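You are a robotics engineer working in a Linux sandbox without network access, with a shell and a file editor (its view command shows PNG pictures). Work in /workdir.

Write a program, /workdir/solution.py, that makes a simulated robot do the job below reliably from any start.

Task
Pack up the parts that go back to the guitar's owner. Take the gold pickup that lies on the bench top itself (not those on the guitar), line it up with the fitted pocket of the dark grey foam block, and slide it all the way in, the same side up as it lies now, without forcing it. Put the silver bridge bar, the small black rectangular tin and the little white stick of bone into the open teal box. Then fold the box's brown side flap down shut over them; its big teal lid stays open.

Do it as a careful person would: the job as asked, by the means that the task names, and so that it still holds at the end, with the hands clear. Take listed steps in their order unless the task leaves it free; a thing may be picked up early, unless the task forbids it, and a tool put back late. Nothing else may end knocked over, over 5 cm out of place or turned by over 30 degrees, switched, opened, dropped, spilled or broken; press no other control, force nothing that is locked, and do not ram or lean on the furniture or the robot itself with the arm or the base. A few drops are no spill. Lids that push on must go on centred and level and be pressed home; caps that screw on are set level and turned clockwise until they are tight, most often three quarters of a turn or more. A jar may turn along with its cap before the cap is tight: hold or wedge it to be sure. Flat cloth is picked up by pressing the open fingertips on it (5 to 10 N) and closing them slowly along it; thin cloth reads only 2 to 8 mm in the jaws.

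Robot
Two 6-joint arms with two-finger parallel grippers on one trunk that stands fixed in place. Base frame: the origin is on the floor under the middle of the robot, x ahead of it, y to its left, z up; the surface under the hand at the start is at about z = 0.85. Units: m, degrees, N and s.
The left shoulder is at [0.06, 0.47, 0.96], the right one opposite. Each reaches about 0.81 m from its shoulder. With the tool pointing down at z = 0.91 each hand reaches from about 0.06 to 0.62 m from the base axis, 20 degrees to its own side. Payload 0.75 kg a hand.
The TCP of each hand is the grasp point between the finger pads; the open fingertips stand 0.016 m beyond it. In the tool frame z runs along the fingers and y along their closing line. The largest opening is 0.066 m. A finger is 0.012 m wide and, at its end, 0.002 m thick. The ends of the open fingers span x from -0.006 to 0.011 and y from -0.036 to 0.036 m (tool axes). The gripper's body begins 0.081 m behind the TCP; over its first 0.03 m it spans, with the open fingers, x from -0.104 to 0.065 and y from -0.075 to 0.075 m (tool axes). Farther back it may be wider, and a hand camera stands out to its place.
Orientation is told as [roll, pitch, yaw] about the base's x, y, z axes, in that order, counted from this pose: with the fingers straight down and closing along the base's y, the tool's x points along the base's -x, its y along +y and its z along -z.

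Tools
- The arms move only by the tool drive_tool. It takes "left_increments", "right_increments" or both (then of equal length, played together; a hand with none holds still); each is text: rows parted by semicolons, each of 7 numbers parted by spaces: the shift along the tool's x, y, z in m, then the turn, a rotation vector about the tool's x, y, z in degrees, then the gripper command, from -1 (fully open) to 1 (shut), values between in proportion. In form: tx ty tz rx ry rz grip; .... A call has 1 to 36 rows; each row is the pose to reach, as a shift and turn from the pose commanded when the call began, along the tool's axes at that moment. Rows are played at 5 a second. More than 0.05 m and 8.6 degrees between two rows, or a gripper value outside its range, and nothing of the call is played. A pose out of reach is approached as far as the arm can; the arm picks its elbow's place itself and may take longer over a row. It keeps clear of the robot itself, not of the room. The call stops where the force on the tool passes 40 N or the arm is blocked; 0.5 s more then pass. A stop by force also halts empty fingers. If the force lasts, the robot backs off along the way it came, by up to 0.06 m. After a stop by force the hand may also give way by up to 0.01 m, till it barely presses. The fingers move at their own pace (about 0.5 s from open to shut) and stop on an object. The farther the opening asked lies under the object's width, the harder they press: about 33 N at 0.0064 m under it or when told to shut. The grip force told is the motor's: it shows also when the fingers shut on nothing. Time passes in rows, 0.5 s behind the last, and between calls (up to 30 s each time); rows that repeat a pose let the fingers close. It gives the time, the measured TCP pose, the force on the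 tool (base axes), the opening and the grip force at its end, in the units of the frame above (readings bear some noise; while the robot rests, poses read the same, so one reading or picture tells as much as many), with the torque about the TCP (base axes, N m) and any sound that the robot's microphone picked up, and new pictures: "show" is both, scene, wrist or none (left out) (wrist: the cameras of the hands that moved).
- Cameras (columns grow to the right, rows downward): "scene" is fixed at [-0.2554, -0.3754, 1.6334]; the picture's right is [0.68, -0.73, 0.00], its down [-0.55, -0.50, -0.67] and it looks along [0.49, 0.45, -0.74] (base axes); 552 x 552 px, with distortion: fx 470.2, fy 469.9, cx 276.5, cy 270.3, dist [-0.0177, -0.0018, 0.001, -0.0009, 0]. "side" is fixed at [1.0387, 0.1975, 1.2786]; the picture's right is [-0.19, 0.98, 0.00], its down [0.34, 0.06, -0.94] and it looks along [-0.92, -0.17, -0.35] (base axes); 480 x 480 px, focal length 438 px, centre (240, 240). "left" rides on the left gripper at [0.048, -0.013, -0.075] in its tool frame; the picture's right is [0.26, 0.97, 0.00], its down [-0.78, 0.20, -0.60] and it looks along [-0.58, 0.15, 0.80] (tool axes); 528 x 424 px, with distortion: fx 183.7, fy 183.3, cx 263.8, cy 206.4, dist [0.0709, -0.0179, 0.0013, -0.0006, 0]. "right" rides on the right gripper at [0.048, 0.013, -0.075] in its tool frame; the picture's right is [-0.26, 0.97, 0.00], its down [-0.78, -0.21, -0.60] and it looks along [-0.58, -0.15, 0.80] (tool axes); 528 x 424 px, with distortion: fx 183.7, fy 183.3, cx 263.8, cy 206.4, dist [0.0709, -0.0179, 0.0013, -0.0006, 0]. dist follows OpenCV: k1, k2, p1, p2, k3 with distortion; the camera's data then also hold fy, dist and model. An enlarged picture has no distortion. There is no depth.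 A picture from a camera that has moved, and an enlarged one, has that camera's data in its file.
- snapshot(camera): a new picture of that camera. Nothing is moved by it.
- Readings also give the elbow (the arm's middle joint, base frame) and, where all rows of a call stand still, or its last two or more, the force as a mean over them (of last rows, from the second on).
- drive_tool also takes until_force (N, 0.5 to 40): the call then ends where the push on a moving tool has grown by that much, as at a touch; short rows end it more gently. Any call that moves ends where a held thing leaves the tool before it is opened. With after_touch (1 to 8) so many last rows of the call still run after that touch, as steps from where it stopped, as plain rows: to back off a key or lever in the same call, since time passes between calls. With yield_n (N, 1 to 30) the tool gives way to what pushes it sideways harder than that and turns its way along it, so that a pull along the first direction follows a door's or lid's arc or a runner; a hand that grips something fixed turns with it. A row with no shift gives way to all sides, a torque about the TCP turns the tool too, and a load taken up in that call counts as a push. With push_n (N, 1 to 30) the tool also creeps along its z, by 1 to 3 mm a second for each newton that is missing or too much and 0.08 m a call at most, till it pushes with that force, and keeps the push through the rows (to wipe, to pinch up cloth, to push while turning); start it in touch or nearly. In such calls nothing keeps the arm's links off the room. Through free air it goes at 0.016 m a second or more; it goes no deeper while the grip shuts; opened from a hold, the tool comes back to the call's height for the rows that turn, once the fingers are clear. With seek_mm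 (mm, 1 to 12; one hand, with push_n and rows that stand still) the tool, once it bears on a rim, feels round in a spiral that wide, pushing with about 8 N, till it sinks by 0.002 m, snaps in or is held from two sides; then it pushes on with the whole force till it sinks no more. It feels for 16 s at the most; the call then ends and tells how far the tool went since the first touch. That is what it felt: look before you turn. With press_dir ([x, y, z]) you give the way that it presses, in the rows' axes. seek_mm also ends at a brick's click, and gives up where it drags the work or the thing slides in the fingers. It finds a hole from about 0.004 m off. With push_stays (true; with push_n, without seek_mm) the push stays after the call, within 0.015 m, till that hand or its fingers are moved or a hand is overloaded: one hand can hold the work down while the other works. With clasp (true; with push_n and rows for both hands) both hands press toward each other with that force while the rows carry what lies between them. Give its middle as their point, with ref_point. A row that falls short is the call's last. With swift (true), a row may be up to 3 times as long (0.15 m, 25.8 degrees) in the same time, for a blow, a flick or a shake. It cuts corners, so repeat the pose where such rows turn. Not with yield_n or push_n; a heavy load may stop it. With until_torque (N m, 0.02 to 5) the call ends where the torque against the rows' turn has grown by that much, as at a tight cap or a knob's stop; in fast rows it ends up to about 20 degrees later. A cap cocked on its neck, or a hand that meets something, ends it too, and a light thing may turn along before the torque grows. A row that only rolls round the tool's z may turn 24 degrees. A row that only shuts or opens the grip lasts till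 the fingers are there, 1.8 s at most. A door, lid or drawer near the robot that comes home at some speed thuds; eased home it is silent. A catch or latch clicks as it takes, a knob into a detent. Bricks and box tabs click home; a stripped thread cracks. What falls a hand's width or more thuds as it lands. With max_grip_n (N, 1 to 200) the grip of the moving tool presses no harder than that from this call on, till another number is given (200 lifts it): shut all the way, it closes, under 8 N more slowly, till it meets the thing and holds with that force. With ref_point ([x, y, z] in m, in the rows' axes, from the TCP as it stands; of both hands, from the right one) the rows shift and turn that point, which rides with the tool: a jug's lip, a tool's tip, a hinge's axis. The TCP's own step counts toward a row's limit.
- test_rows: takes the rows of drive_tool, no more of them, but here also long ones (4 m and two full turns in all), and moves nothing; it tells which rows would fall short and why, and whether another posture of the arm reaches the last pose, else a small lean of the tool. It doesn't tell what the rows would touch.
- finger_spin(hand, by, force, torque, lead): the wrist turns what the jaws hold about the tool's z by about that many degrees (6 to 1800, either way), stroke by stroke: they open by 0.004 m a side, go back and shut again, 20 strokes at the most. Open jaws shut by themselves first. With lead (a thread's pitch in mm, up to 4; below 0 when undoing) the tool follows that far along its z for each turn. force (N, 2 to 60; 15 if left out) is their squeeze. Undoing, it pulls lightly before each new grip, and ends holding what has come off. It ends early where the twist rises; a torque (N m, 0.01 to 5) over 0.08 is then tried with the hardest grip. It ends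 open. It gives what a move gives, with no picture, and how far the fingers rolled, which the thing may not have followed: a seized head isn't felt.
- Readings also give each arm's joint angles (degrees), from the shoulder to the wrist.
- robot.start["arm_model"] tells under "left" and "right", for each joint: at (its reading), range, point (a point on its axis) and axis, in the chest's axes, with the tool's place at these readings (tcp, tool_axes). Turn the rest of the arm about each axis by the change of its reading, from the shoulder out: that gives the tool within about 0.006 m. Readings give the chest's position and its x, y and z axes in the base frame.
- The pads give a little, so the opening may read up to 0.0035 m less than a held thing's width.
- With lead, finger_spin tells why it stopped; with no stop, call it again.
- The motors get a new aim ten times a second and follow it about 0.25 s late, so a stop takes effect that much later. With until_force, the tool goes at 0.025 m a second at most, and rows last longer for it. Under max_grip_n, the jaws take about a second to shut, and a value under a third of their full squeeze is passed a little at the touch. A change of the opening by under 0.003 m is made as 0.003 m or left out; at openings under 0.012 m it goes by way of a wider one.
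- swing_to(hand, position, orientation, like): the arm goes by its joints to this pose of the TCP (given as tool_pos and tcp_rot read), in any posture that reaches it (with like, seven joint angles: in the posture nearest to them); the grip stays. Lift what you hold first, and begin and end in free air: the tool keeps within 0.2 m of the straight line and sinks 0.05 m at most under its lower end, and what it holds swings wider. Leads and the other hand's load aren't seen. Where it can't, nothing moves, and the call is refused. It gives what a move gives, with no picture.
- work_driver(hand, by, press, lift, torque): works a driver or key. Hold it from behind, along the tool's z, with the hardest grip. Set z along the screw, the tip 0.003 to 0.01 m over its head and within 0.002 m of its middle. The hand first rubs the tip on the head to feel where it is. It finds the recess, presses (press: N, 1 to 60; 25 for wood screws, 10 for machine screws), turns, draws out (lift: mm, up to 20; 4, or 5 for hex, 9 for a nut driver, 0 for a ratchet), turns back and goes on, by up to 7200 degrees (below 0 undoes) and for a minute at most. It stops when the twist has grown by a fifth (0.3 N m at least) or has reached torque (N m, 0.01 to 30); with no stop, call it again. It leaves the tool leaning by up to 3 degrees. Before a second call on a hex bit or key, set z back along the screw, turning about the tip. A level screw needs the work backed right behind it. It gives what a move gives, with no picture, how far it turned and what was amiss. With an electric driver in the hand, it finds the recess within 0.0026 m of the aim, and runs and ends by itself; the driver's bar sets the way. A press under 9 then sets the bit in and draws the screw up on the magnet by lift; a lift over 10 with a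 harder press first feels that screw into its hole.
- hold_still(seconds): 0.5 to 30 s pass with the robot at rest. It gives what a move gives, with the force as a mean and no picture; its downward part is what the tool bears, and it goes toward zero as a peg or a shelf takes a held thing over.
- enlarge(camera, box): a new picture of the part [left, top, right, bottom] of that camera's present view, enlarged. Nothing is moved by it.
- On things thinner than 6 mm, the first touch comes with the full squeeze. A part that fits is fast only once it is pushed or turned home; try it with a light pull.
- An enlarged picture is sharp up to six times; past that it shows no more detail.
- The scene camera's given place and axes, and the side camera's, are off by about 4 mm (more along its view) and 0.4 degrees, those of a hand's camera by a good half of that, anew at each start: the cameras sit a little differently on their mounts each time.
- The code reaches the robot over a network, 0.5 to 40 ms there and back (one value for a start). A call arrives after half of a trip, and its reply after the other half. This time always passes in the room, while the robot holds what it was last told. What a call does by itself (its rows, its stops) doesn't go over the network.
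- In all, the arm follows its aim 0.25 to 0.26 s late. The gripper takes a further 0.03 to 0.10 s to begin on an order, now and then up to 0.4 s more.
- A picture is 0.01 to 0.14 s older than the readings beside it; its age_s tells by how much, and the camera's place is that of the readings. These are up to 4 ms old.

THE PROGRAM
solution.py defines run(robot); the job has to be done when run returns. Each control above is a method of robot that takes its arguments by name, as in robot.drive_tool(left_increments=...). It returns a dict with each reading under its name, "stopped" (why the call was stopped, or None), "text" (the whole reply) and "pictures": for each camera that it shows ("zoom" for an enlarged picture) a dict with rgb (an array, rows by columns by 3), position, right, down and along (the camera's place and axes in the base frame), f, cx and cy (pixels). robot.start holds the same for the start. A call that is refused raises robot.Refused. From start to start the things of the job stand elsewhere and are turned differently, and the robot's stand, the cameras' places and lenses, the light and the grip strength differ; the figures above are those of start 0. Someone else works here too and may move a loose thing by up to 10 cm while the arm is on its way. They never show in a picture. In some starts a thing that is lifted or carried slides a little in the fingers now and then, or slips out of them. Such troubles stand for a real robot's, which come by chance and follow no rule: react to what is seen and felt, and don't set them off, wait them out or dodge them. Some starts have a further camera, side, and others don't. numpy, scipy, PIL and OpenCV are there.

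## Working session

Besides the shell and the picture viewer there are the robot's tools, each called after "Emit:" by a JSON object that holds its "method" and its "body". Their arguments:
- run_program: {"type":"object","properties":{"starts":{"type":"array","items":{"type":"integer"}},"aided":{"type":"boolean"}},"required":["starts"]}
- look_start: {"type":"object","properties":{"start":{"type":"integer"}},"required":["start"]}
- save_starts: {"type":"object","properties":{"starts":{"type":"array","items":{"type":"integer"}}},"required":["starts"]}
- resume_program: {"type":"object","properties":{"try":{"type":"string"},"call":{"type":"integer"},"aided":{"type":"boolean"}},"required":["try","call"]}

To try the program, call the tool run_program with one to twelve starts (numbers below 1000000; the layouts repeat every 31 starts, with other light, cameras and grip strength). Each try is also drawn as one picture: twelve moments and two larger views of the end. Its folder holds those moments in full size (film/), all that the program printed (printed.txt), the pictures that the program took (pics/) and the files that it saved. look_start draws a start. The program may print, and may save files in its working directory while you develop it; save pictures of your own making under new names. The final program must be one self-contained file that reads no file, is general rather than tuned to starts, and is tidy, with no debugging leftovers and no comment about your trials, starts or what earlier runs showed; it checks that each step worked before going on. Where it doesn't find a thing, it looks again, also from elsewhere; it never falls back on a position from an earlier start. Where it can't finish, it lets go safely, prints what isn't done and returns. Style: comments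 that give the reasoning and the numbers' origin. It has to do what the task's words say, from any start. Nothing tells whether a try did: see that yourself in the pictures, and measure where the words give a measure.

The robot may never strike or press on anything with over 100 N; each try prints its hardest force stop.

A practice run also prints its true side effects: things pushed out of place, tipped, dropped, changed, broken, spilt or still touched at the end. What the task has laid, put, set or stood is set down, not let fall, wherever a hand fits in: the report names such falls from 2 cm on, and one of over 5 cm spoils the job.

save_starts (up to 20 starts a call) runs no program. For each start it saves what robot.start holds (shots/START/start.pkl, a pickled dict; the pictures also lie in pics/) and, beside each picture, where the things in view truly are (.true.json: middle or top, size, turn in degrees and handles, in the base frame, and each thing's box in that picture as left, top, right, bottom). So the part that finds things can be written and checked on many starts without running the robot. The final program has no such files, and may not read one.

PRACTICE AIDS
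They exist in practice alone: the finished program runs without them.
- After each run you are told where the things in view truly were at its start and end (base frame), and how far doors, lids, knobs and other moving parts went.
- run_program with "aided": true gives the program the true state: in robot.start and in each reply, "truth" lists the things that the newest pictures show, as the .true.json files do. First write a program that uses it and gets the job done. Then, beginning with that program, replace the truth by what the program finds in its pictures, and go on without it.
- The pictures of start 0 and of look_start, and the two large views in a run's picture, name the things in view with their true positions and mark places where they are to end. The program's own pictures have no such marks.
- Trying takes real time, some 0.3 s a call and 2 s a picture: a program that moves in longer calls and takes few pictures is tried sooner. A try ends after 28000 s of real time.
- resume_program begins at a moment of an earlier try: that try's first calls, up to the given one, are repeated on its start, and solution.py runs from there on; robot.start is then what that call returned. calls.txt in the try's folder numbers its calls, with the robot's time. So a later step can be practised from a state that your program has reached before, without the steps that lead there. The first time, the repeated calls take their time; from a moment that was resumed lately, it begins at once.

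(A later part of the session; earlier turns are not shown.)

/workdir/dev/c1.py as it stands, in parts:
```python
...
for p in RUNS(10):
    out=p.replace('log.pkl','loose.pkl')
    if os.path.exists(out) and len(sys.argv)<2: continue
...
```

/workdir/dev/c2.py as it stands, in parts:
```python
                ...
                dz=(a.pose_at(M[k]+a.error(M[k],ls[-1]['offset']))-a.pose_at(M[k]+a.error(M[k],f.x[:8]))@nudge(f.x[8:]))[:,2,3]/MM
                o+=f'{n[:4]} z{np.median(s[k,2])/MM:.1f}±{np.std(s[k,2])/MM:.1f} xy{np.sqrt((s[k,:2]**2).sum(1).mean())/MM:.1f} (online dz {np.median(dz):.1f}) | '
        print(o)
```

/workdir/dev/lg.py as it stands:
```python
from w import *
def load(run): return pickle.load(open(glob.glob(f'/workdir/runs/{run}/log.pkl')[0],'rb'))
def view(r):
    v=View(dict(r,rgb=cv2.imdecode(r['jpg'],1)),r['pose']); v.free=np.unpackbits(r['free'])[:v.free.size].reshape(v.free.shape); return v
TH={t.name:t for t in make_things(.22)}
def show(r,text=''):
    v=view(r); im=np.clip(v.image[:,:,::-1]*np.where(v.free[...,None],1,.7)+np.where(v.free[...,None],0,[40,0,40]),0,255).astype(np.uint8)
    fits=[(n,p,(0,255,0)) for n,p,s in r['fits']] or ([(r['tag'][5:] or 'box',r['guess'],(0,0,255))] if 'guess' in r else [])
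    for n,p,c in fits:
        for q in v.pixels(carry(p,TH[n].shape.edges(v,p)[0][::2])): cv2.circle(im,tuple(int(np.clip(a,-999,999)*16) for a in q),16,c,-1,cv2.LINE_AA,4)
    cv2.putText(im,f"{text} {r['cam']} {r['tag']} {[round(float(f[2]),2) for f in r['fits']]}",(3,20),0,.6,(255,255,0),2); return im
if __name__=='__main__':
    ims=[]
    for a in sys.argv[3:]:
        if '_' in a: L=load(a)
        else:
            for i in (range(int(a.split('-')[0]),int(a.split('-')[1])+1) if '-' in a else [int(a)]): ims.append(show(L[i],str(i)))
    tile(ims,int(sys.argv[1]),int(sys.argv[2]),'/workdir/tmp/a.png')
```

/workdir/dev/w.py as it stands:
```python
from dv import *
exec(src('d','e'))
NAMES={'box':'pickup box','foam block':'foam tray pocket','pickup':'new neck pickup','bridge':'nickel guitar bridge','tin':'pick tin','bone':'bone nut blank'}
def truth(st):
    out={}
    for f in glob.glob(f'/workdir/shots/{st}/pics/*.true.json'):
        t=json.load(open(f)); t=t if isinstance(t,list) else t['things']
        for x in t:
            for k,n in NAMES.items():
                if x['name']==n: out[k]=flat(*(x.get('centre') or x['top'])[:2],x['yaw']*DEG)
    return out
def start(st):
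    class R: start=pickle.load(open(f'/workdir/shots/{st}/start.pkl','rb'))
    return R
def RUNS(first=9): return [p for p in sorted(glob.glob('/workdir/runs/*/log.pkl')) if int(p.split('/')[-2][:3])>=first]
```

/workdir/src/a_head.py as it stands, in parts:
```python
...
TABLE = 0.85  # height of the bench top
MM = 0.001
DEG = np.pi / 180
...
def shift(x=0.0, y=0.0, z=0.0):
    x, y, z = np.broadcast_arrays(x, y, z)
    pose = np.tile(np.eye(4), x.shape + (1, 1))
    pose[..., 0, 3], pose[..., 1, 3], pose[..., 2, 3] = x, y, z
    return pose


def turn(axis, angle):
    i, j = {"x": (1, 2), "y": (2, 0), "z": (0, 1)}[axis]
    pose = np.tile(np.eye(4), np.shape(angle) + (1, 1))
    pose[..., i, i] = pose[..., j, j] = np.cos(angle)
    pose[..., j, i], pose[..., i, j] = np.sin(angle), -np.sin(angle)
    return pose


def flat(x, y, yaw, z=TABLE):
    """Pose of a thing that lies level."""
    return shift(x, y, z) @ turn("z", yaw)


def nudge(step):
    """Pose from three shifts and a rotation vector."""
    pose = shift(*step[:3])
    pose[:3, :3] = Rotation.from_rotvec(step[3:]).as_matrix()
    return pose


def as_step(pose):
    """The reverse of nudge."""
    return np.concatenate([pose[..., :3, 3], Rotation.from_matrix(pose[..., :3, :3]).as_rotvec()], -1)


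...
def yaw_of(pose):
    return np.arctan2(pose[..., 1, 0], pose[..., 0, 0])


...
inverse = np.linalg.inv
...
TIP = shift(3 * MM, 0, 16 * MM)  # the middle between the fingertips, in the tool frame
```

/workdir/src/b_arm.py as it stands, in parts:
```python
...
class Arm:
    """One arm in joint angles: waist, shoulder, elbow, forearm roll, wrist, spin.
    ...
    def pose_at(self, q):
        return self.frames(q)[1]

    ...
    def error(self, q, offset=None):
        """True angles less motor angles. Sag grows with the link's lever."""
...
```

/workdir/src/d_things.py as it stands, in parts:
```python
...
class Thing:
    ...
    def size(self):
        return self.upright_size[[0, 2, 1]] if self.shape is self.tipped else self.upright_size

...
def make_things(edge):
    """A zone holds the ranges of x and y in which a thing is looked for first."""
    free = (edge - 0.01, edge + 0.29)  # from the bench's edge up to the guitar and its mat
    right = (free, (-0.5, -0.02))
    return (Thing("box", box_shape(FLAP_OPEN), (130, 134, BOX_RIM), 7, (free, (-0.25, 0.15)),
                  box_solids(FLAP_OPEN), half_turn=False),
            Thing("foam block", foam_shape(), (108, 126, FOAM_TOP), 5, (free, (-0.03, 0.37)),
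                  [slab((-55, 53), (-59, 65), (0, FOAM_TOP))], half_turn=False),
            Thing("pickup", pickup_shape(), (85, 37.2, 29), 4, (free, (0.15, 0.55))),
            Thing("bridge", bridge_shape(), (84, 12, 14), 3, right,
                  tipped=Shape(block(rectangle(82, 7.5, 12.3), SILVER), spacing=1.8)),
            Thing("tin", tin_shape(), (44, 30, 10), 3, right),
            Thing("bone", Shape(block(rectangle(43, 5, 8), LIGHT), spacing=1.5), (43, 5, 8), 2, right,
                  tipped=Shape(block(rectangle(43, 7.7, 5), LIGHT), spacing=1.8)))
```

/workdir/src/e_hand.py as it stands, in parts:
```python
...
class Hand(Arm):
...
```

```bash
cd /workdir && export OMP_NUM_THREADS=1 && cat > dev/cal.py <<'E'
from w import *
def runs(first=10):
  for p in RUNS(first):
    looks=pickle.load(open(p.replace('log.pkl','loose.pkl'),'rb')); st=int(p.split('start')[1].split('/')[0]); R=start(st%31 if st>39 else st)
    for side in ('right','left'):
        a=Arm(R,side); ls=[l for l in looks if l['side']==side and l['sup']>.65]
        if len(ls)<5: continue
        for l in ls:
            T=l['truth']@shift(z=.003*(l['name'] in('bridge','tin','bone') and (np.abs(inverse(l['box'])@l['truth'])[:2,3]<.065).all()))
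            l['T']=T@turn('z',np.pi) if (inverse(T)@a.pose_at(l['motors'])@l['seen'])[0,0]<0 else T
        M=np.array([l['motors'] for l in ls]); S=np.array([l['seen'] for l in ls]); T=np.array([l['T'] for l in ls])
        W=inverse(np.linalg.cholesky(np.array([l['cov'] for l in ls])+np.diag(np.repeat([.7*MM,.2*DEG],3)**2)))
        def steps(v): return as_step(inverse(T)@a.pose_at(M+a.error(M,v[:8]))@nudge(v[8:])@S)
        def res(v): return np.r_[v[:8]/a.OFFSET_SPREAD,v[8:]/np.repeat([.5*MM,.2*DEG],3),(W@steps(v)[...,None]).ravel()]
        f=least_squares(res,np.zeros(14),x_scale=.01,loss='soft_l1')
        yield p.split('/')[-2],side,a,ls,M,f.x,steps(f.x)
if __name__=='__main__':
  for name,side,a,ls,M,x,s in runs(int(sys.argv[1])):
        if side=='left' and len(sys.argv)<3: continue
        print(name,side,'off',np.round(x[:8]/DEG,1),'online',np.round(ls[-1]['offset']/DEG,1))
        o='    '
        for n in NAMES:
            k=[i for i,l in enumerate(ls) if l['name']==n]
            if k:
                dz=(a.pose_at(M[k]+a.error(M[k],ls[-1]['offset']))-a.pose_at(M[k]+a.error(M[k],x[:8]))@nudge(x[8:]))[:,2,3]/MM
                o+=f'{n[:4]} z{np.median(s[k,2])/MM:.1f}±{np.std(s[k,2])/MM:.1f} xy{np.sqrt((s[k,:2]**2).sum(1).mean())/MM:.1f} (online dz {np.median(dz):.1f}) | '
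        print(o)
        if 'start4' in name or 'start3' in name:
            for l,d in zip(ls,s): print('      ',l['i'],l['name'],'d%.0f'%(l['dist']/MM),'sup%.2f'%l['sup'],np.round(d[:3]/MM,1),np.round(d[3:]/DEG,1),'sd',np.round(np.sqrt(np.diag(l['cov']))[:3]/MM,1)) if l['i']<57 and 'start4' in name else 0
E
python3 dev/cal.py 11
```

```text
011_start26 right off [-0.4  1.7 -2.4 -1.8  4.  -0.9 -0.9  0.4] online [-0.1 -0.5  0.8 -2.   2.8 -0.6  0.6  0.6]
    box z0.9±1.4 xy1.9 (online dz -1.4) | brid z1.2±0.6 xy2.0 (online dz -0.4) | tin z-1.6±2.0 xy2.4 (online dz -0.3) | bone z-0.8±7.3 xy1.6 (online dz -0.3) | 
011_start3 right off [-0.3 -0.2  0.1  1.4 -0.3 -4.   0.2 -1.8] online [ 0.  -0.7  0.3  1.4 -0.  -4.8  1.   0.1]
    box z-0.3±1.5 xy1.2 (online dz -0.1) | brid z3.0±1.3 xy1.0 (online dz 1.5) | tin z-0.5±1.9 xy1.4 (online dz 1.2) | bone z-1.5±7.7 xy4.6 (online dz 0.4) | 
011_start4 right off [ 0.7  1.4 -1.6 -3.   1.7  2.7 -1.3 -0.1] online [ 0.2  0.5 -1.9 -3.1  1.8  1.5  2.  -0.1]
    box z-0.3±2.1 xy0.9 (online dz 0.8) | brid z0.1±1.4 xy0.9 (online dz 11.6) | tin z-0.4±1.8 xy1.2 (online dz 2.1) | bone z0.5±9.9 xy1.9 (online dz 6.1) | 
       29 box d356 sup0.70 [ 0.3 -0.6 -3.6] [-0.1 -0.1  0.7] sd [0.2 0.2 0.2]
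       30 box d268 sup0.81 [-1.4 -0.1  1.7] [0.3 0.3 0.7] sd [0.2 0.1 0.3]
       31 box d255 sup0.73 [ 0.1  0.2 -0.9] [0.8 0.5 0.6] sd [0.4 0.3 0.6]
       32 box d279 sup0.71 [-0.2 -0.6 -0.3] [ 1.2 -0.   1. ] sd [0.3 0.3 0.5]
       33 bridge d217 sup0.96 [-0.3 -1.7 -2.8] [-8.6 -2.1  0.2] sd [0.1 0.1 0.8]
       35 tin d186 sup1.00 [ 0.6 -1.1 -3.1] [-5.6 -0.4  0.5] sd [0.2 0.1 0.3]
       36 bone d188 sup1.00 [ 0.4 -0.8 -1.8] [-0.2 -0.7 -0. ] sd [0.1 0.2 0.6]
       37 bridge d211 sup0.93 [-0.   0.5 -0.1] [ 2.6 -1.5  0.1] sd [0.1 0.1 0.6]
       38 bridge d163 sup0.99 [-0.1 -0.1  0.2] [-0.5 -0.6 -0. ] sd [0.1 0.  0.6]
       39 bridge d118 sup0.95 [-0.1 -0.3 -0.7] [ 2.2 -0.4 -0.1] sd [0.1 0.1 0.3]
       40 bridge d154 sup1.00 [-0.3 -0.1  0.3] [-0.3 -0.4 -0.1] sd [0.1 0.  0.5]
       41 bridge d163 sup1.00 [ 0.1 -0.2  0.1] [-0.6 -0.6 -0.1] sd [0.1 0.  0.5]
       42 bridge d118 sup0.95 [-0.  -0.2 -1. ] [ 2.  -0.4 -0.1] sd [0.1 0.1 0.3]
       43 bridge d153 sup0.98 [-0.2 -0.1  0.4] [-1.  -0.2 -0.2] sd [0.1 0.  0.5]
       44 bridge d163 sup0.99 [-0.2 -0.1  0.2] [-0.7 -0.4 -0.2] sd [0.1 0.  0.6]
       45 bridge d118 sup0.95 [ 0.  -0.3 -1.4] [ 1.9 -0.6 -0. ] sd [0.1 0.1 0.3]
       47 bridge d156 sup1.00 [-0.5 -0.1  1.8] [-1.3 -1.2  0.2] sd [0.3 0.1 1. ]
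       48 bridge d158 sup0.97 [-0.1 -0.2  0.7] [-1.3 -1.1  0.1] sd [0.1 0.1 0.3]
       49 bridge d163 sup0.97 [-0.4 -0.   0.6] [-0.6 -0.2 -0.2] sd [0.1 0.  0.5]
       50 bridge d119 sup0.88 [ 2.6 -0.3 -0.1] [-0.2  5.6 -0.8] sd [0.2 0.1 0.4]
       52 bridge d156 sup1.00 [-0.8 -0.3  2. ] [-0.9  0.2  0.1] sd [0.3 0.1 1. ]
       53 tin d235 sup1.00 [ 2.1 -0.5 -4.6] [ 1.5 -0.9  0.9] sd [0.4 0.2 0.4]
       54 tin d164 sup1.00 [-0.3  0.1 -0.4] [-1.5  0.6  0.4] sd [0.1 0.4 0.4]
       55 tin d164 sup1.00 [-0.3 -0.  -0.3] [-1.3  0.7  0.5] sd [0.1 0.4 0.4]
       56 tin d168 sup0.85 [ 0.9 -0.1 -0.4] [-1.  -4.6  0.5] sd [0.1 0.5 0.6]
011_start9 right off [ 1.3  0.6 -0.2 -3.5 -0.5 -1.1 -0.8 -0.2] online [ 0.3 -0.3  0.8 -3.5 -0.9 -2.7  0.3  1.2]
    box z1.1±0.8 xy0.7 (online dz -0.6) | brid z1.7±1.9 xy2.7 (online dz 1.7) | tin z-0.8±1.4 xy0.7 (online dz -0.9) | bone z-2.6±9.1 xy1.9 (online dz 0.3) | 
```

```bash
cd /workdir && export OMP_NUM_THREADS=1 && cat > dev/c3.py <<'E'
from cal import *
TH={t.name:t for t in make_things(.22)}
def bundle(a,groups,spread,k=1.0,noise=.5):
    ls=[l for g in groups for l in g]; gi=np.array([i for i,g in enumerate(groups) for l in g])
    M=np.array([l['motors'] for l in ls]); S=np.array([l['seen'] for l in ls]); C=[]
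    for l in ls:
        eye=(inverse(l['seen'])@a.mount)[:3,3]; e=k*MM/TH[l['name']].size[1]
        c=l['cov']+np.diag(np.repeat([noise*MM,.2*DEG],3)**2); c[:3,:3]+=np.outer(eye,eye)*e*e; c[3,3]+=e*e; c[4,4]+=e*e; C.append(c)
    W=inverse(np.linalg.cholesky(np.array(C))); anchor=groups[0][0]['T'][:2,3]+(.003,-.003)
    def res(v):
        P=flat(*v[8:].reshape(-1,3).T)
        return np.r_[np.arctan((v[8:10]-anchor)/.008),v[:8]/spread,(W@as_step(inverse(a.pose_at(M+a.error(M,v[:8]))@S)@P[gi])[...,None]).ravel()]
    f=least_squares(res,np.r_[np.zeros(8),np.ravel([(*g[0]['T'][:2,3],yaw_of(g[0]['T'])) for g in groups])],x_scale=.01)
    return f.x[:8],np.abs(f.fun).max()
data=list(runs(10)); 
for label,use,spread,k in [('first only k0',0,[.8,1,1.2,2.5,2.5,3,1,1],0),('first only',0,[.8,1,1.2,2.5,2.5,3,1,1],1),('first, sag .5',0,[.8,1,1.2,2.5,2.5,3,.5,.5],1),('all2',2,[.8,1,1.2,2.5,2.5,3,1,1],1),('all3',3,[.8,1,1.2,2.5,2.5,3,1,1],1),('all3 sag.5',3,[.8,1.2,1.5,2.5,2.5,3,.5,.7],1),('all3 k.5',3,[.8,1,1.2,2.5,2.5,3,1,1],.5)]:
    out=[];ws=[]
    for name,side,a,ls,M,x,s in data:
        a.mount=Hand(start(0),side,[]).mount
        groups=[ls[:4]]
        for n in ('pickup',) if side=='left' else ('bridge','tin','bone'):
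            g=[l for l in ls if l['name']==n and not l['handled']]; g=[l for l in g if np.allclose(l['T'][:2,3],g[0]['T'][:2,3],atol=.001) and np.allclose(l['T'][0,0],g[0]['T'][0,0],atol=.1)]
            u=[l for i,l in enumerate(g) if all(np.abs(l['motors']-m['motors']).max()>.05 for m in g[:i])][:use]
            if len(u)>1: groups.append(u)
        off,w=bundle(a,groups,np.array(spread)*DEG,k); ws.append(w)
        for n in NAMES:
            kk=[i for i,l in enumerate(ls) if l['name']==n and n not in('box','foam block') and not l['handled']]
            if kk:
                kk=min(kk,key=lambda i:ls[i]['dist'])
                out.append(((a.pose_at(M[kk]+a.error(M[kk],off))-a.pose_at(M[kk]+a.error(M[kk],x[:8]))@nudge(x[8:]))[2,3]/MM))
    out=np.array(out); print(label,'mean %.1f sd %.1f'%(out.mean(),out.std()),np.round(np.sort(out)[[0,1,2,-3,-2,-1]],1),'worst',np.round(np.sort(ws)[-3:],1))
E
python3 dev/c3.py
```

```text
first only k0 mean 5.2 sd 16.7 [-38.7 -31.8  -2.5  38.4  41.5  42.9] worst [308.5 321.5 490.6]
first only mean -13.7 sd 38.5 [-138.4 -124.   -62.8    7.6   31.9   53.8] worst [191.3 223.5 243.5]
first, sag .5 mean -13.2 sd 35.0 [-130.7 -119.1  -61.2    5.    24.3   34.5] worst [190.1 221.7 242.8]
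all2 mean -0.6 sd 40.5 [-123.8 -109.   -50.3   53.4   56.3  111.7] worst [193.6 225.8 242.1]
all3 mean -1.7 sd 33.9 [-99.1 -85.1 -47.1  38.5  49.6  98.2] worst [198.  227.5 242. ]
all3 sag.5 mean -1.3 sd 34.8 [-104.2  -93.6  -40.4   37.1   52.7   99.4] worst [195.8 236.5 242. ]
all3 k.5 mean -1.5 sd 18.2 [-59.3 -51.1 -27.1  23.2  23.5  40.5] worst [254.6 255.4 266.7]
```

```bash
cd /workdir && export OMP_NUM_THREADS=1 && sed -i "s/groups=\[ls\[:4\]\]/groups=[[l for l in ls[:4] if l['name']==ls[0]['name']]]/" dev/c3.py && python3 dev/c3.py
```

```text
first only k0 mean 1.0 sd 2.6 [-2.5 -2.4 -1.9  3.   7.3 11.5] worst [3.6 4.1 4.4]
first only mean 1.1 sd 1.6 [-1.1 -1.  -1.   2.4  4.3  7.1] worst [2.4 2.7 2.9]
first, sag .5 mean 1.0 sd 1.2 [-1.4 -1.2 -1.1  1.9  3.   5. ] worst [2.4 2.7 2.9]
all2 mean 0.4 sd 1.1 [-2.5 -2.3 -1.6  1.8  1.9  1.9] worst [2.9 3.  3.1]
all3 mean 0.4 sd 1.0 [-1.9 -1.8 -1.1  1.8  1.8  1.8] worst [3.6 3.8 6.8]
all3 sag.5 mean 0.4 sd 1.0 [-1.9 -1.8 -1.3  1.7  1.8  1.8] worst [3.6 3.8 6.9]
all3 k.5 mean 0.3 sd 0.9 [-1.6 -1.4 -1.1  1.4  1.4  1.4] worst [4.8 5.4 7.1]
```

```bash
cd /workdir && rm tmp/a.png; python3 dev/lg.py 4 330 011_start3 17 39 46 54 59 60 66 73 84 85 96 100; grep -n "drive_tool" runs/011_start3/calls.txt | sed -n '1,3p' | cut -c1-200; grep -v '^ *$' runs/011_start3/printed.txt | cut -c1-150 | sed -n '151,162p'
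```

```text
1:1 3.7 s drive_tool
3:3 6.9 s drive_tool
4:4 9.8 s drive_tool
   truth moved pickup [-121.  113.] yaw 7 [1.092, 1.134] 9
  [83] sweep left foam block NONE
   truth moved pickup [ 182. -295.] yaw -62 [1.02, 1.082] 24
  [84] sweep left foam block NONE
   truth moved pickup [-176. -149.] yaw 58 [1.031, 1.091] 21
  [85] sweep left foam block NONE
   STOPPED stopped in row 11 (left hand): the held thing left the tool; the commanded pose is now the measured one
Trouble: the left arm was stopped (stopped in row 11 (left hand): the held thing left the tool; the commanded pose is now the measured one).
  grip 0.0
   truth moved pickup [127. 192.] yaw 9 [0.85, 0.879] 0
  [86] t328 l spot foam block 0.70 d[ 0.1 -0.7  0.2] err [-4.1  4.2  0.2] yaw 0.2
  [87] seated False 0.00 h 4.1 ([0.85, 0.879], 0)
```

View /workdir/tmp/a.png

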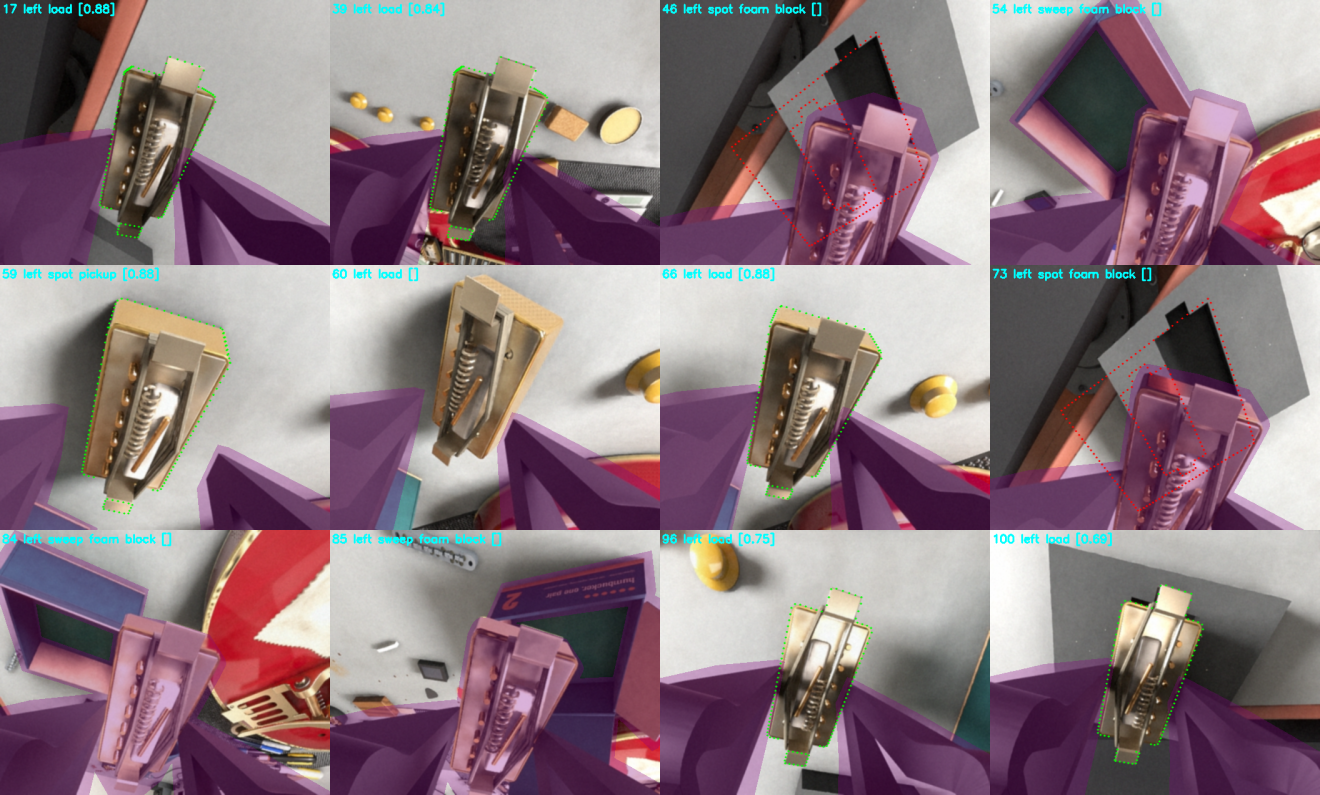

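```bash
cd /workdir && export OMP_NUM_THREADS=1 && cat > dev/m1.py <<'E'
from w import *
for p in sorted(glob.glob('runs/*/moves.pkl')):
    Mv=pickle.load(open(p,'rb'))
    for side in('left','right'):
        m=[x for x in Mv if x['side']==side]
        if len(m)<20: continue
        rows=[]
        for a,b in zip(m,m[1:]):
            if len(b['commands'])<3 or b['z']<TABLE+.04: continue
            c=b['commands']; rows.append((*(c[-1]-b['motors']),*b['slack'],*b['motors'],*(b['motors']-a['motors']),*(c[-1]-c[-4 if len(c)>3 else 0]),bool(b['load'])))
        r=np.array(rows); E,S,Q,D,V=r[:,:6]/DEG,r[:,6:12],r[:,12:18],r[:,18:24]/DEG,r[:,24:30]/DEG
        o=f'{p[5:18]} {side[0]} n{len(r)} '
        fore=np.sin(Q[:,1]+Q[:,2])
        for j in (0,1,2,4):
            k=np.abs(D[:,j])>.3
            X=np.c_[np.ones(len(r)),S[:,j]]
            f1=np.linalg.lstsq(X[k],E[k,j],rcond=None)[0]; s1=(E[k,j]-X[k]@f1).std()
            X=np.c_[X,np.sin(Q[:,1]),fore,S[:,j]*(np.sin(Q[:,1])+fore-1.3)]
            f=np.linalg.lstsq(X[k],E[k,j],rcond=None)[0]; s2=(E[k,j]-X[k]@f).std()
            o+=f'\n      j{j} {np.round(f1,2)} sd{s1:.2f} | {np.round(f,2)} sd{s2:.2f}' if j in(1,2) else f' j{j} {np.round(f1,2)} sd{s1:.2f}'
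        print(o)
E
python3 dev/m1.py
```

```text
011_start26/m l n21  j0 [-0.49 -0.24] sd0.68
      j1 [0.06 0.88] sd0.28 | [-1.91  1.04 -0.86  2.31  0.07] sd0.16
      j2 [-0.49  0.4 ] sd0.25 | [ 1.01  0.41  0.3  -1.68 -0.06] sd0.22 j4 [0.29 0.13] sd0.17
011_start26/m r n74  j0 [-0.08  0.12] sd0.24
      j1 [-0.48  0.99] sd0.31 | [ 1.87  1.04 -0.77 -2.19  0.45] sd0.22
      j2 [-0.1   0.45] sd0.27 | [ 1.26  0.44  0.14 -1.46 -0.01] sd0.26 j4 [0.06 0.25] sd0.21
011_start3/mo l n89  j0 [-0.27  0.06] sd0.32
      j1 [-0.81  1.01] sd0.68 | [-0.22  1.16 -1.67  0.13  0.07] sd0.58
      j2 [-0.5   0.44] sd0.48 | [ 1.03  0.52  0.24 -1.78 -0.76] sd0.46 j4 [-0.    0.32] sd0.31
011_start3/mo r n36  j0 [0.03 0.1 ] sd0.14
      j1 [-1.    1.05] sd0.61 | [ 0.14  1.2  -2.36  0.12 -0.33] sd0.36
      j2 [0.58 0.14] sd0.90 | [ 0.95  0.66  2.98 -2.16 -1.52] sd0.73 j4 [-0.42  0.11] sd0.50
011_start4/mo l n26  j0 [-0.46 -0.06] sd0.48
      j1 [-0.18  0.78] sd0.35 | [-3.03  1.09 -0.71  3.05  0.47] sd0.19
      j2 [-0.13  0.51] sd0.23 | [ 1.22  0.55  0.54 -1.43  0.09] sd0.14 j4 [0.16 0.29] sd0.18
011_start4/mo r n58  j0 [0.19 0.09] sd0.36
      j1 [-0.85  0.67] sd1.06 | [ 3.62  0.89 -2.21 -3.97 -0.1 ] sd0.57
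      j2 [1.76 0.09] sd1.51 | [-0.8   0.25  2.37  1.78 -0.99] sd1.18 j4 [-2.05 -0.11] sd1.19
011_start9/mo l n23  j0 [-0.35 -0.05] sd0.54
      j1 [-0.19  0.86] sd0.22 | [-1.02  0.96 -0.37  0.94  0.27] sd0.17
      j2 [-0.2   0.35] sd0.31 | [-0.8   0.45  0.74  0.33 -0.35] sd0.27 j4 [0.13 0.23] sd0.24
011_start9/mo r n45  j0 [0.06 0.07] sd0.24
      j1 [-0.42  1.06] sd0.25 | [ 0.15  1.   -0.9  -0.16  0.53] sd0.14
      j2 [0.03 0.4 ] sd0.27 | [ 0.11  0.39  0.56 -0.35  0.01] sd0.23 j4 [-0.14  0.12] sd0.21
```

```bash
cd /workdir && export OMP_NUM_THREADS=1 && cat > dev/m2.py <<'E'
from w import *
np.set_printoptions(precision=1)
Mv=pickle.load(open(f'runs/{sys.argv[1]}/moves.pkl','rb')); m=[x for x in Mv if x['side']==sys.argv[2]]
for a,b in list(zip(m,m[1:]))[int(sys.argv[3]):int(sys.argv[4])]:
    c=b['commands']; print(f"t{b['t']:.0f} n{len(c)} z{(b['z']-TABLE)/MM:.0f}",np.round(b['motors']/DEG).astype(int),'e',(c[-1]-b['motors'])/DEG,'s',b['slack'][1:3],'d',b['droop'][[1,2,4]]/DEG)
E
python3 dev/m2.py 011_start3 right 0 34
```

```text
t394 n22 z279 [ 49  41  23  -1 107   1] e [ 0.1  0.   0.4  0.  -0.5 -0.1] s [ 1. -1.] d [-0.  -0.1 -0.2]
t399 n11 z192 [ 41  35  51  11  86 -68] e [-0.1 -2.3  0.8  0.  -0.5 -0.3] s [-1.  1.] d [-0.7  0.7 -0.5]
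t403 n16 z170 [49 14 89 -1 47 34] e [ 0.2 -1.6  0.6 -0.5 -0.6  0.6] s [-1.  1.] d [-1.4  0.5 -0.5]
t405 n8 z199 [ 63  39  44 -23  91  79] e [ 0.2  0.   0.5 -0.2 -0.4  0.5] s [ 1. -1.] d [-0.9  0.2 -0.5]
t409 n12 z139 [48 15 88 -1 77  5] e [ 0.  -1.5  0.5 -0.2 -0.3  0. ] s [-1.  1.] d [-0.8  0.8 -0.5]
t411 n2 z139 [48 15 88 -1 77  5] e [ 0.  -1.3  0.3 -0.2 -0.2  0. ] s [-1.  1.] d [-0.7  0.2 -0.3]
t412 n5 z95 [50 17 94 -2 69 -8] e [ 0.   0.5  0.7  0.1 -0.6 -0.4] s [1. 1.] d [-0.7  0.2 -0.3]
t415 n8 z43 [49 22 99 -1 59 -9] e [ 0.   0.5  0.6 -0.2 -0.5 -0.1] s [1. 1.] d [-0.4  0.3 -0.5]
t416 n4 z30 [ 49  23 100  -1  57  -9] e [ 0.3  0.7  0.4 -0.4 -0.3  0.5] s [1. 1.] d [-0.3  0.2 -0.4]
t418 n5 z19 [ 49  25 100  -1  55  -9] e [ 0.3  0.7  0.7 -0.3 -0.7  0.7] s [1. 1.] d [-0.1  0.  -0.2]
t419 n3 z19 [ 49  25 100  -1  55  -9] e [ 0.4  0.8  1.  -0.2 -1.1  0.9] s [1. 1.] d [-0.1  0.3 -0.6]
t420 n2 z19 [ 49  25 100  -1  55  -8] e [ 0.2  0.8  1.  -0.3 -1.   0.3] s [1. 1.] d [-0.1  0.  -0.2]
t422 n6 z53 [50 22 97 -1 62 -8] e [-0.1 -1.6 -0.1 -0.3 -0.2 -0. ] s [-1. -1.] d [-0.1  0.  -0.2]
t425 n12 z97 [ 46  19  92   4  65 -64] e [ 0.3  0.6 -0.6 -0.2  0.2 -0.1] s [ 1. -1.] d [-0.7  0.3 -0.3]
t428 n12 z89 [  47   44   55   10   70 -132] e [ 0.  -0.   0.3  0.3 -0.4 -0.6] s [ 1. -1.] d [-0.3 -0.1  0. ]
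t431 n8 z35 [  47   47   61   12   62 -136] e [-0.1  0.   1.1  0.  -1.  -0.2] s [1. 1.] d [-0.7  0.5 -0.4]
t432 n5 z21 [  47   48   61   12   60 -137] e [ 0.2 -0.2  1.5 -0.  -1.4 -0.4] s [1. 1.] d [-0.8  0.7 -0.8]
t434 n2 z21 [  47   48   62   12   59 -137] e [ 0.1 -0.1  1.3 -0.1 -0.7 -0.3] s [1. 1.] d [-0.8  0.7 -0.8]
t436 n9 z82 [  47   45   55   11   69 -134] e [-0.  -2.4  0.1 -0.4  0.   0.3] s [-1. -1.] d [-0.8  0.7 -0.8]
t437 n2 z83 [  47   45   55   11   69 -134] e [-0.  -2.3  0.1 -0.2 -0.  -0. ] s [-1. -1.] d [-1.5  0.5 -0.2]
t440 n13 z105 [ 36  35  67   4  74 -61] e [-0.  -2.2  0.9 -0.4 -0.3  0.3] s [-1.  1.] d [-1.5  0.5 -0.2]
t444 n13 z106 [27 27 79 -1 75  5] e [-0.1 -1.8  0.6 -0.6 -0.2  0.5] s [-1.  1.] d [-1.4  0.5 -0.4]
t445 n2 z107 [27 27 79 -1 75  5] e [-0.1 -1.8  0.6 -0.4 -0.3  0.1] s [-1.  1.] d [-1.1  0.2 -0.3]
t447 n10 z96 [ 27  27  80  -2  73 -45] e [ 0.1  0.2  0.6 -0.3 -0.4 -0.1] s [1. 1.] d [-1.1  0.2 -0.3]
t450 n8 z44 [ 27  31  85  -1  64 -46] e [-0.1  0.5  0.4 -0.4 -0.4  0.3] s [1. 1.] d [-0.6  0.2 -0.3]
t451 n4 z30 [ 28  33  85  -2  63 -45] e [ 0.   0.3  0.7 -0.5 -0.9  0.5] s [1. 1.] d [-0.4  0.  -0.3]
t452 n5 z19 [ 27  33  86  -1  60 -45] e [-0.1  0.3  0.9 -0.5 -1.   0.7] s [1. 1.] d [-0.5  0.3 -0.7]
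t454 n3 z19 [ 27  33  87  -1  60 -45] e [ 0.2  0.5  1.  -0.7 -0.9  0.7] s [1. 1.] d [-0.5  0.5 -0.8]
t455 n2 z19 [ 28  33  87  -1  60 -45] e [-0.1  0.6  0.7 -0.9 -1.   0.5] s [1. 1.] d [-0.5  0.3 -0.7]
t456 n6 z51 [ 27  31  84  -1  66 -45] e [-0.  -2.   0.  -0.7 -0.1  0.2] s [-1. -1.] d [-0.5  0.3 -0.7]
t461 n16 z83 [38 26 84 -6 66 73] e [ 0.1 -2.   0.7 -0.3 -0.6  0.2] s [-1.  1.] d [-1.1  0.4 -0.3]
t465 n15 z96 [ 48  44  53  -7  77 141] e [ 0.1  0.4 -0.4 -0.1 -0.  -0.1] s [ 1. -1.] d [-1.1  0.4 -0.5]
t470 n22 z212 [49 37 43 -2 91  5] e [ 0.1 -2.3  0.2 -0.  -0.3 -0.5] s [-1. -1.] d [-0.5  0.1 -0.2]
t476 n22 z101 [ 48  44  53  -7  77 141] e [-0.1 -0.1  1.  -0.3 -0.8  0.3] s [1. 1.] d [-1.4  0.5 -0.4]
```

```bash
cd /workdir && export OMP_NUM_THREADS=1 && cat > dev/m3.py <<'E'
from w import *
data=[]
for p in sorted(glob.glob('runs/*/moves.pkl')):
    Mv=pickle.load(open(p,'rb'))
    for side in('left','right'):
        if ('011_start4' in p and side=='right') or ('011_start3' in p and side=='left'): continue
        data.append((Arm(start(0),side),[x for x in Mv if x['side']==side]))
def ev(label,band,gain,kal=None):
    Z=[];Zs=[];B=[]
    for a,m in data:
        x=np.c_[np.zeros(6),np.array(band)*DEG]; P=np.zeros((6,2,2)); P[:,0,0]=(.5*DEG)**2; P[:,1,1]=(.25*x[:,1])**2
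        for p,b in zip(m,m[1:]):
            c=b['commands']
            if len(c)<3 or np.allclose(c[0],c[-1]) or b['z']<TABLE+.026 or (b['side']=='left' and b['load'] and b['z']<TABLE+.05): continue
            H=np.c_[np.ones(6),b['slack']]; r=c[-1]-b['motors']-(H*x).sum(1); mv=np.abs(b['motors']-p['motors'])[:3].max()
            dz=(a.pose_at(b['motors']+r)@TIP-a.pose_at(b['motors'])@TIP)[:3,3]/MM
            if np.abs(r).max()<3*DEG: (Zs if mv<8*DEG else Z).append(dz)
            if kal is None: x[:,0]+=gain*r
            else:
                P[:,0,0]+=(kal[0]*DEG+kal[1]*mv)**2; K=(P@H[...,None])[...,0]; K/=((K*H).sum(1)+(kal[2]*DEG)**2)[:,None]; x+=K*r[:,None]; P-=K[...,None]*(H[:,None]@P)
        B.append(x[1,1]/DEG)
    print(label,'big rms',np.sqrt((np.array(Z)**2).mean(0)),'small rms',np.sqrt((np.array(Zs)**2).mean(0)),'z95',np.percentile(np.abs(np.array(Zs)[:,2]),95).round(1),len(Zs),np.round(B,2) if kal else '')
ev('now',[.12,.8,.38,.1,.1,.1],.85)
for s in (.95,1.05,1.15):
    for g in (.5,.85): ev(f'{s} {g}',[.12,s,.42,.1,.2,.1],g)
ev('wr.1',[.12,1.05,.42,.1,.1,.1],.7); ev('el.3',[.12,1.05,.3,.1,.1,.1],.7); ev('el.5',[.12,1.05,.5,.1,.1,.1],.7)
for kal in ((.1,.01,.1),(.05,.01,.15),(.1,.005,.1)): ev(f'{kal}',[.12,1.05,.42,.1,.15,.1],0,kal)
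E
python3 dev/m3.py
```

```text
now big rms [1.62 1.44 3.16] small rms [0.86 0.86 3.08] z95 7.0 119 
0.95 0.5 big rms [1.42 1.25 2.43] small rms [0.83 0.83 1.93] z95 4.0 119 
0.95 0.85 big rms [1.58 1.41 2.45] small rms [0.86 0.85 2.04] z95 4.3 119 
1.05 0.5 big rms [1.44 1.27 2.42] small rms [0.84 0.85 1.7 ] z95 3.5 119 
1.05 0.85 big rms [1.59 1.43 2.43] small rms [0.86 0.88 1.82] z95 3.5 119 
1.15 0.5 big rms [1.46 1.29 2.65] small rms [0.87 0.87 1.87] z95 3.8 119 
1.15 0.85 big rms [1.61 1.46 2.73] small rms [0.89 0.91 2.04] z95 3.9 119 
wr.1 big rms [1.57 1.44 2.46] small rms [0.89 0.97 1.75] z95 3.4 119 
el.3 big rms [1.54 1.37 2.74] small rms [0.95 0.78 1.97] z95 3.9 119 
el.5 big rms [1.67 1.55 2.41] small rms [1.07 1.22 1.76] z95 3.5 119 
(0.1, 0.01, 0.1) big rms [1.63 1.5  2.36] small rms [0.82 0.94 1.84] z95 3.8 119 [0.9  1.02 1.1  0.75 0.91 1.05]
(0.05, 0.01, 0.15) big rms [1.61 1.47 2.32] small rms [0.81 0.9  1.71] z95 3.8 119 [0.89 1.02 1.1  0.77 0.91 1.06]
(0.1, 0.005, 0.1) big rms [1.62 1.49 2.39] small rms [0.83 0.93 1.82] z95 3.7 119 [0.88 1.02 1.08 0.76 0.89 1.05]
```

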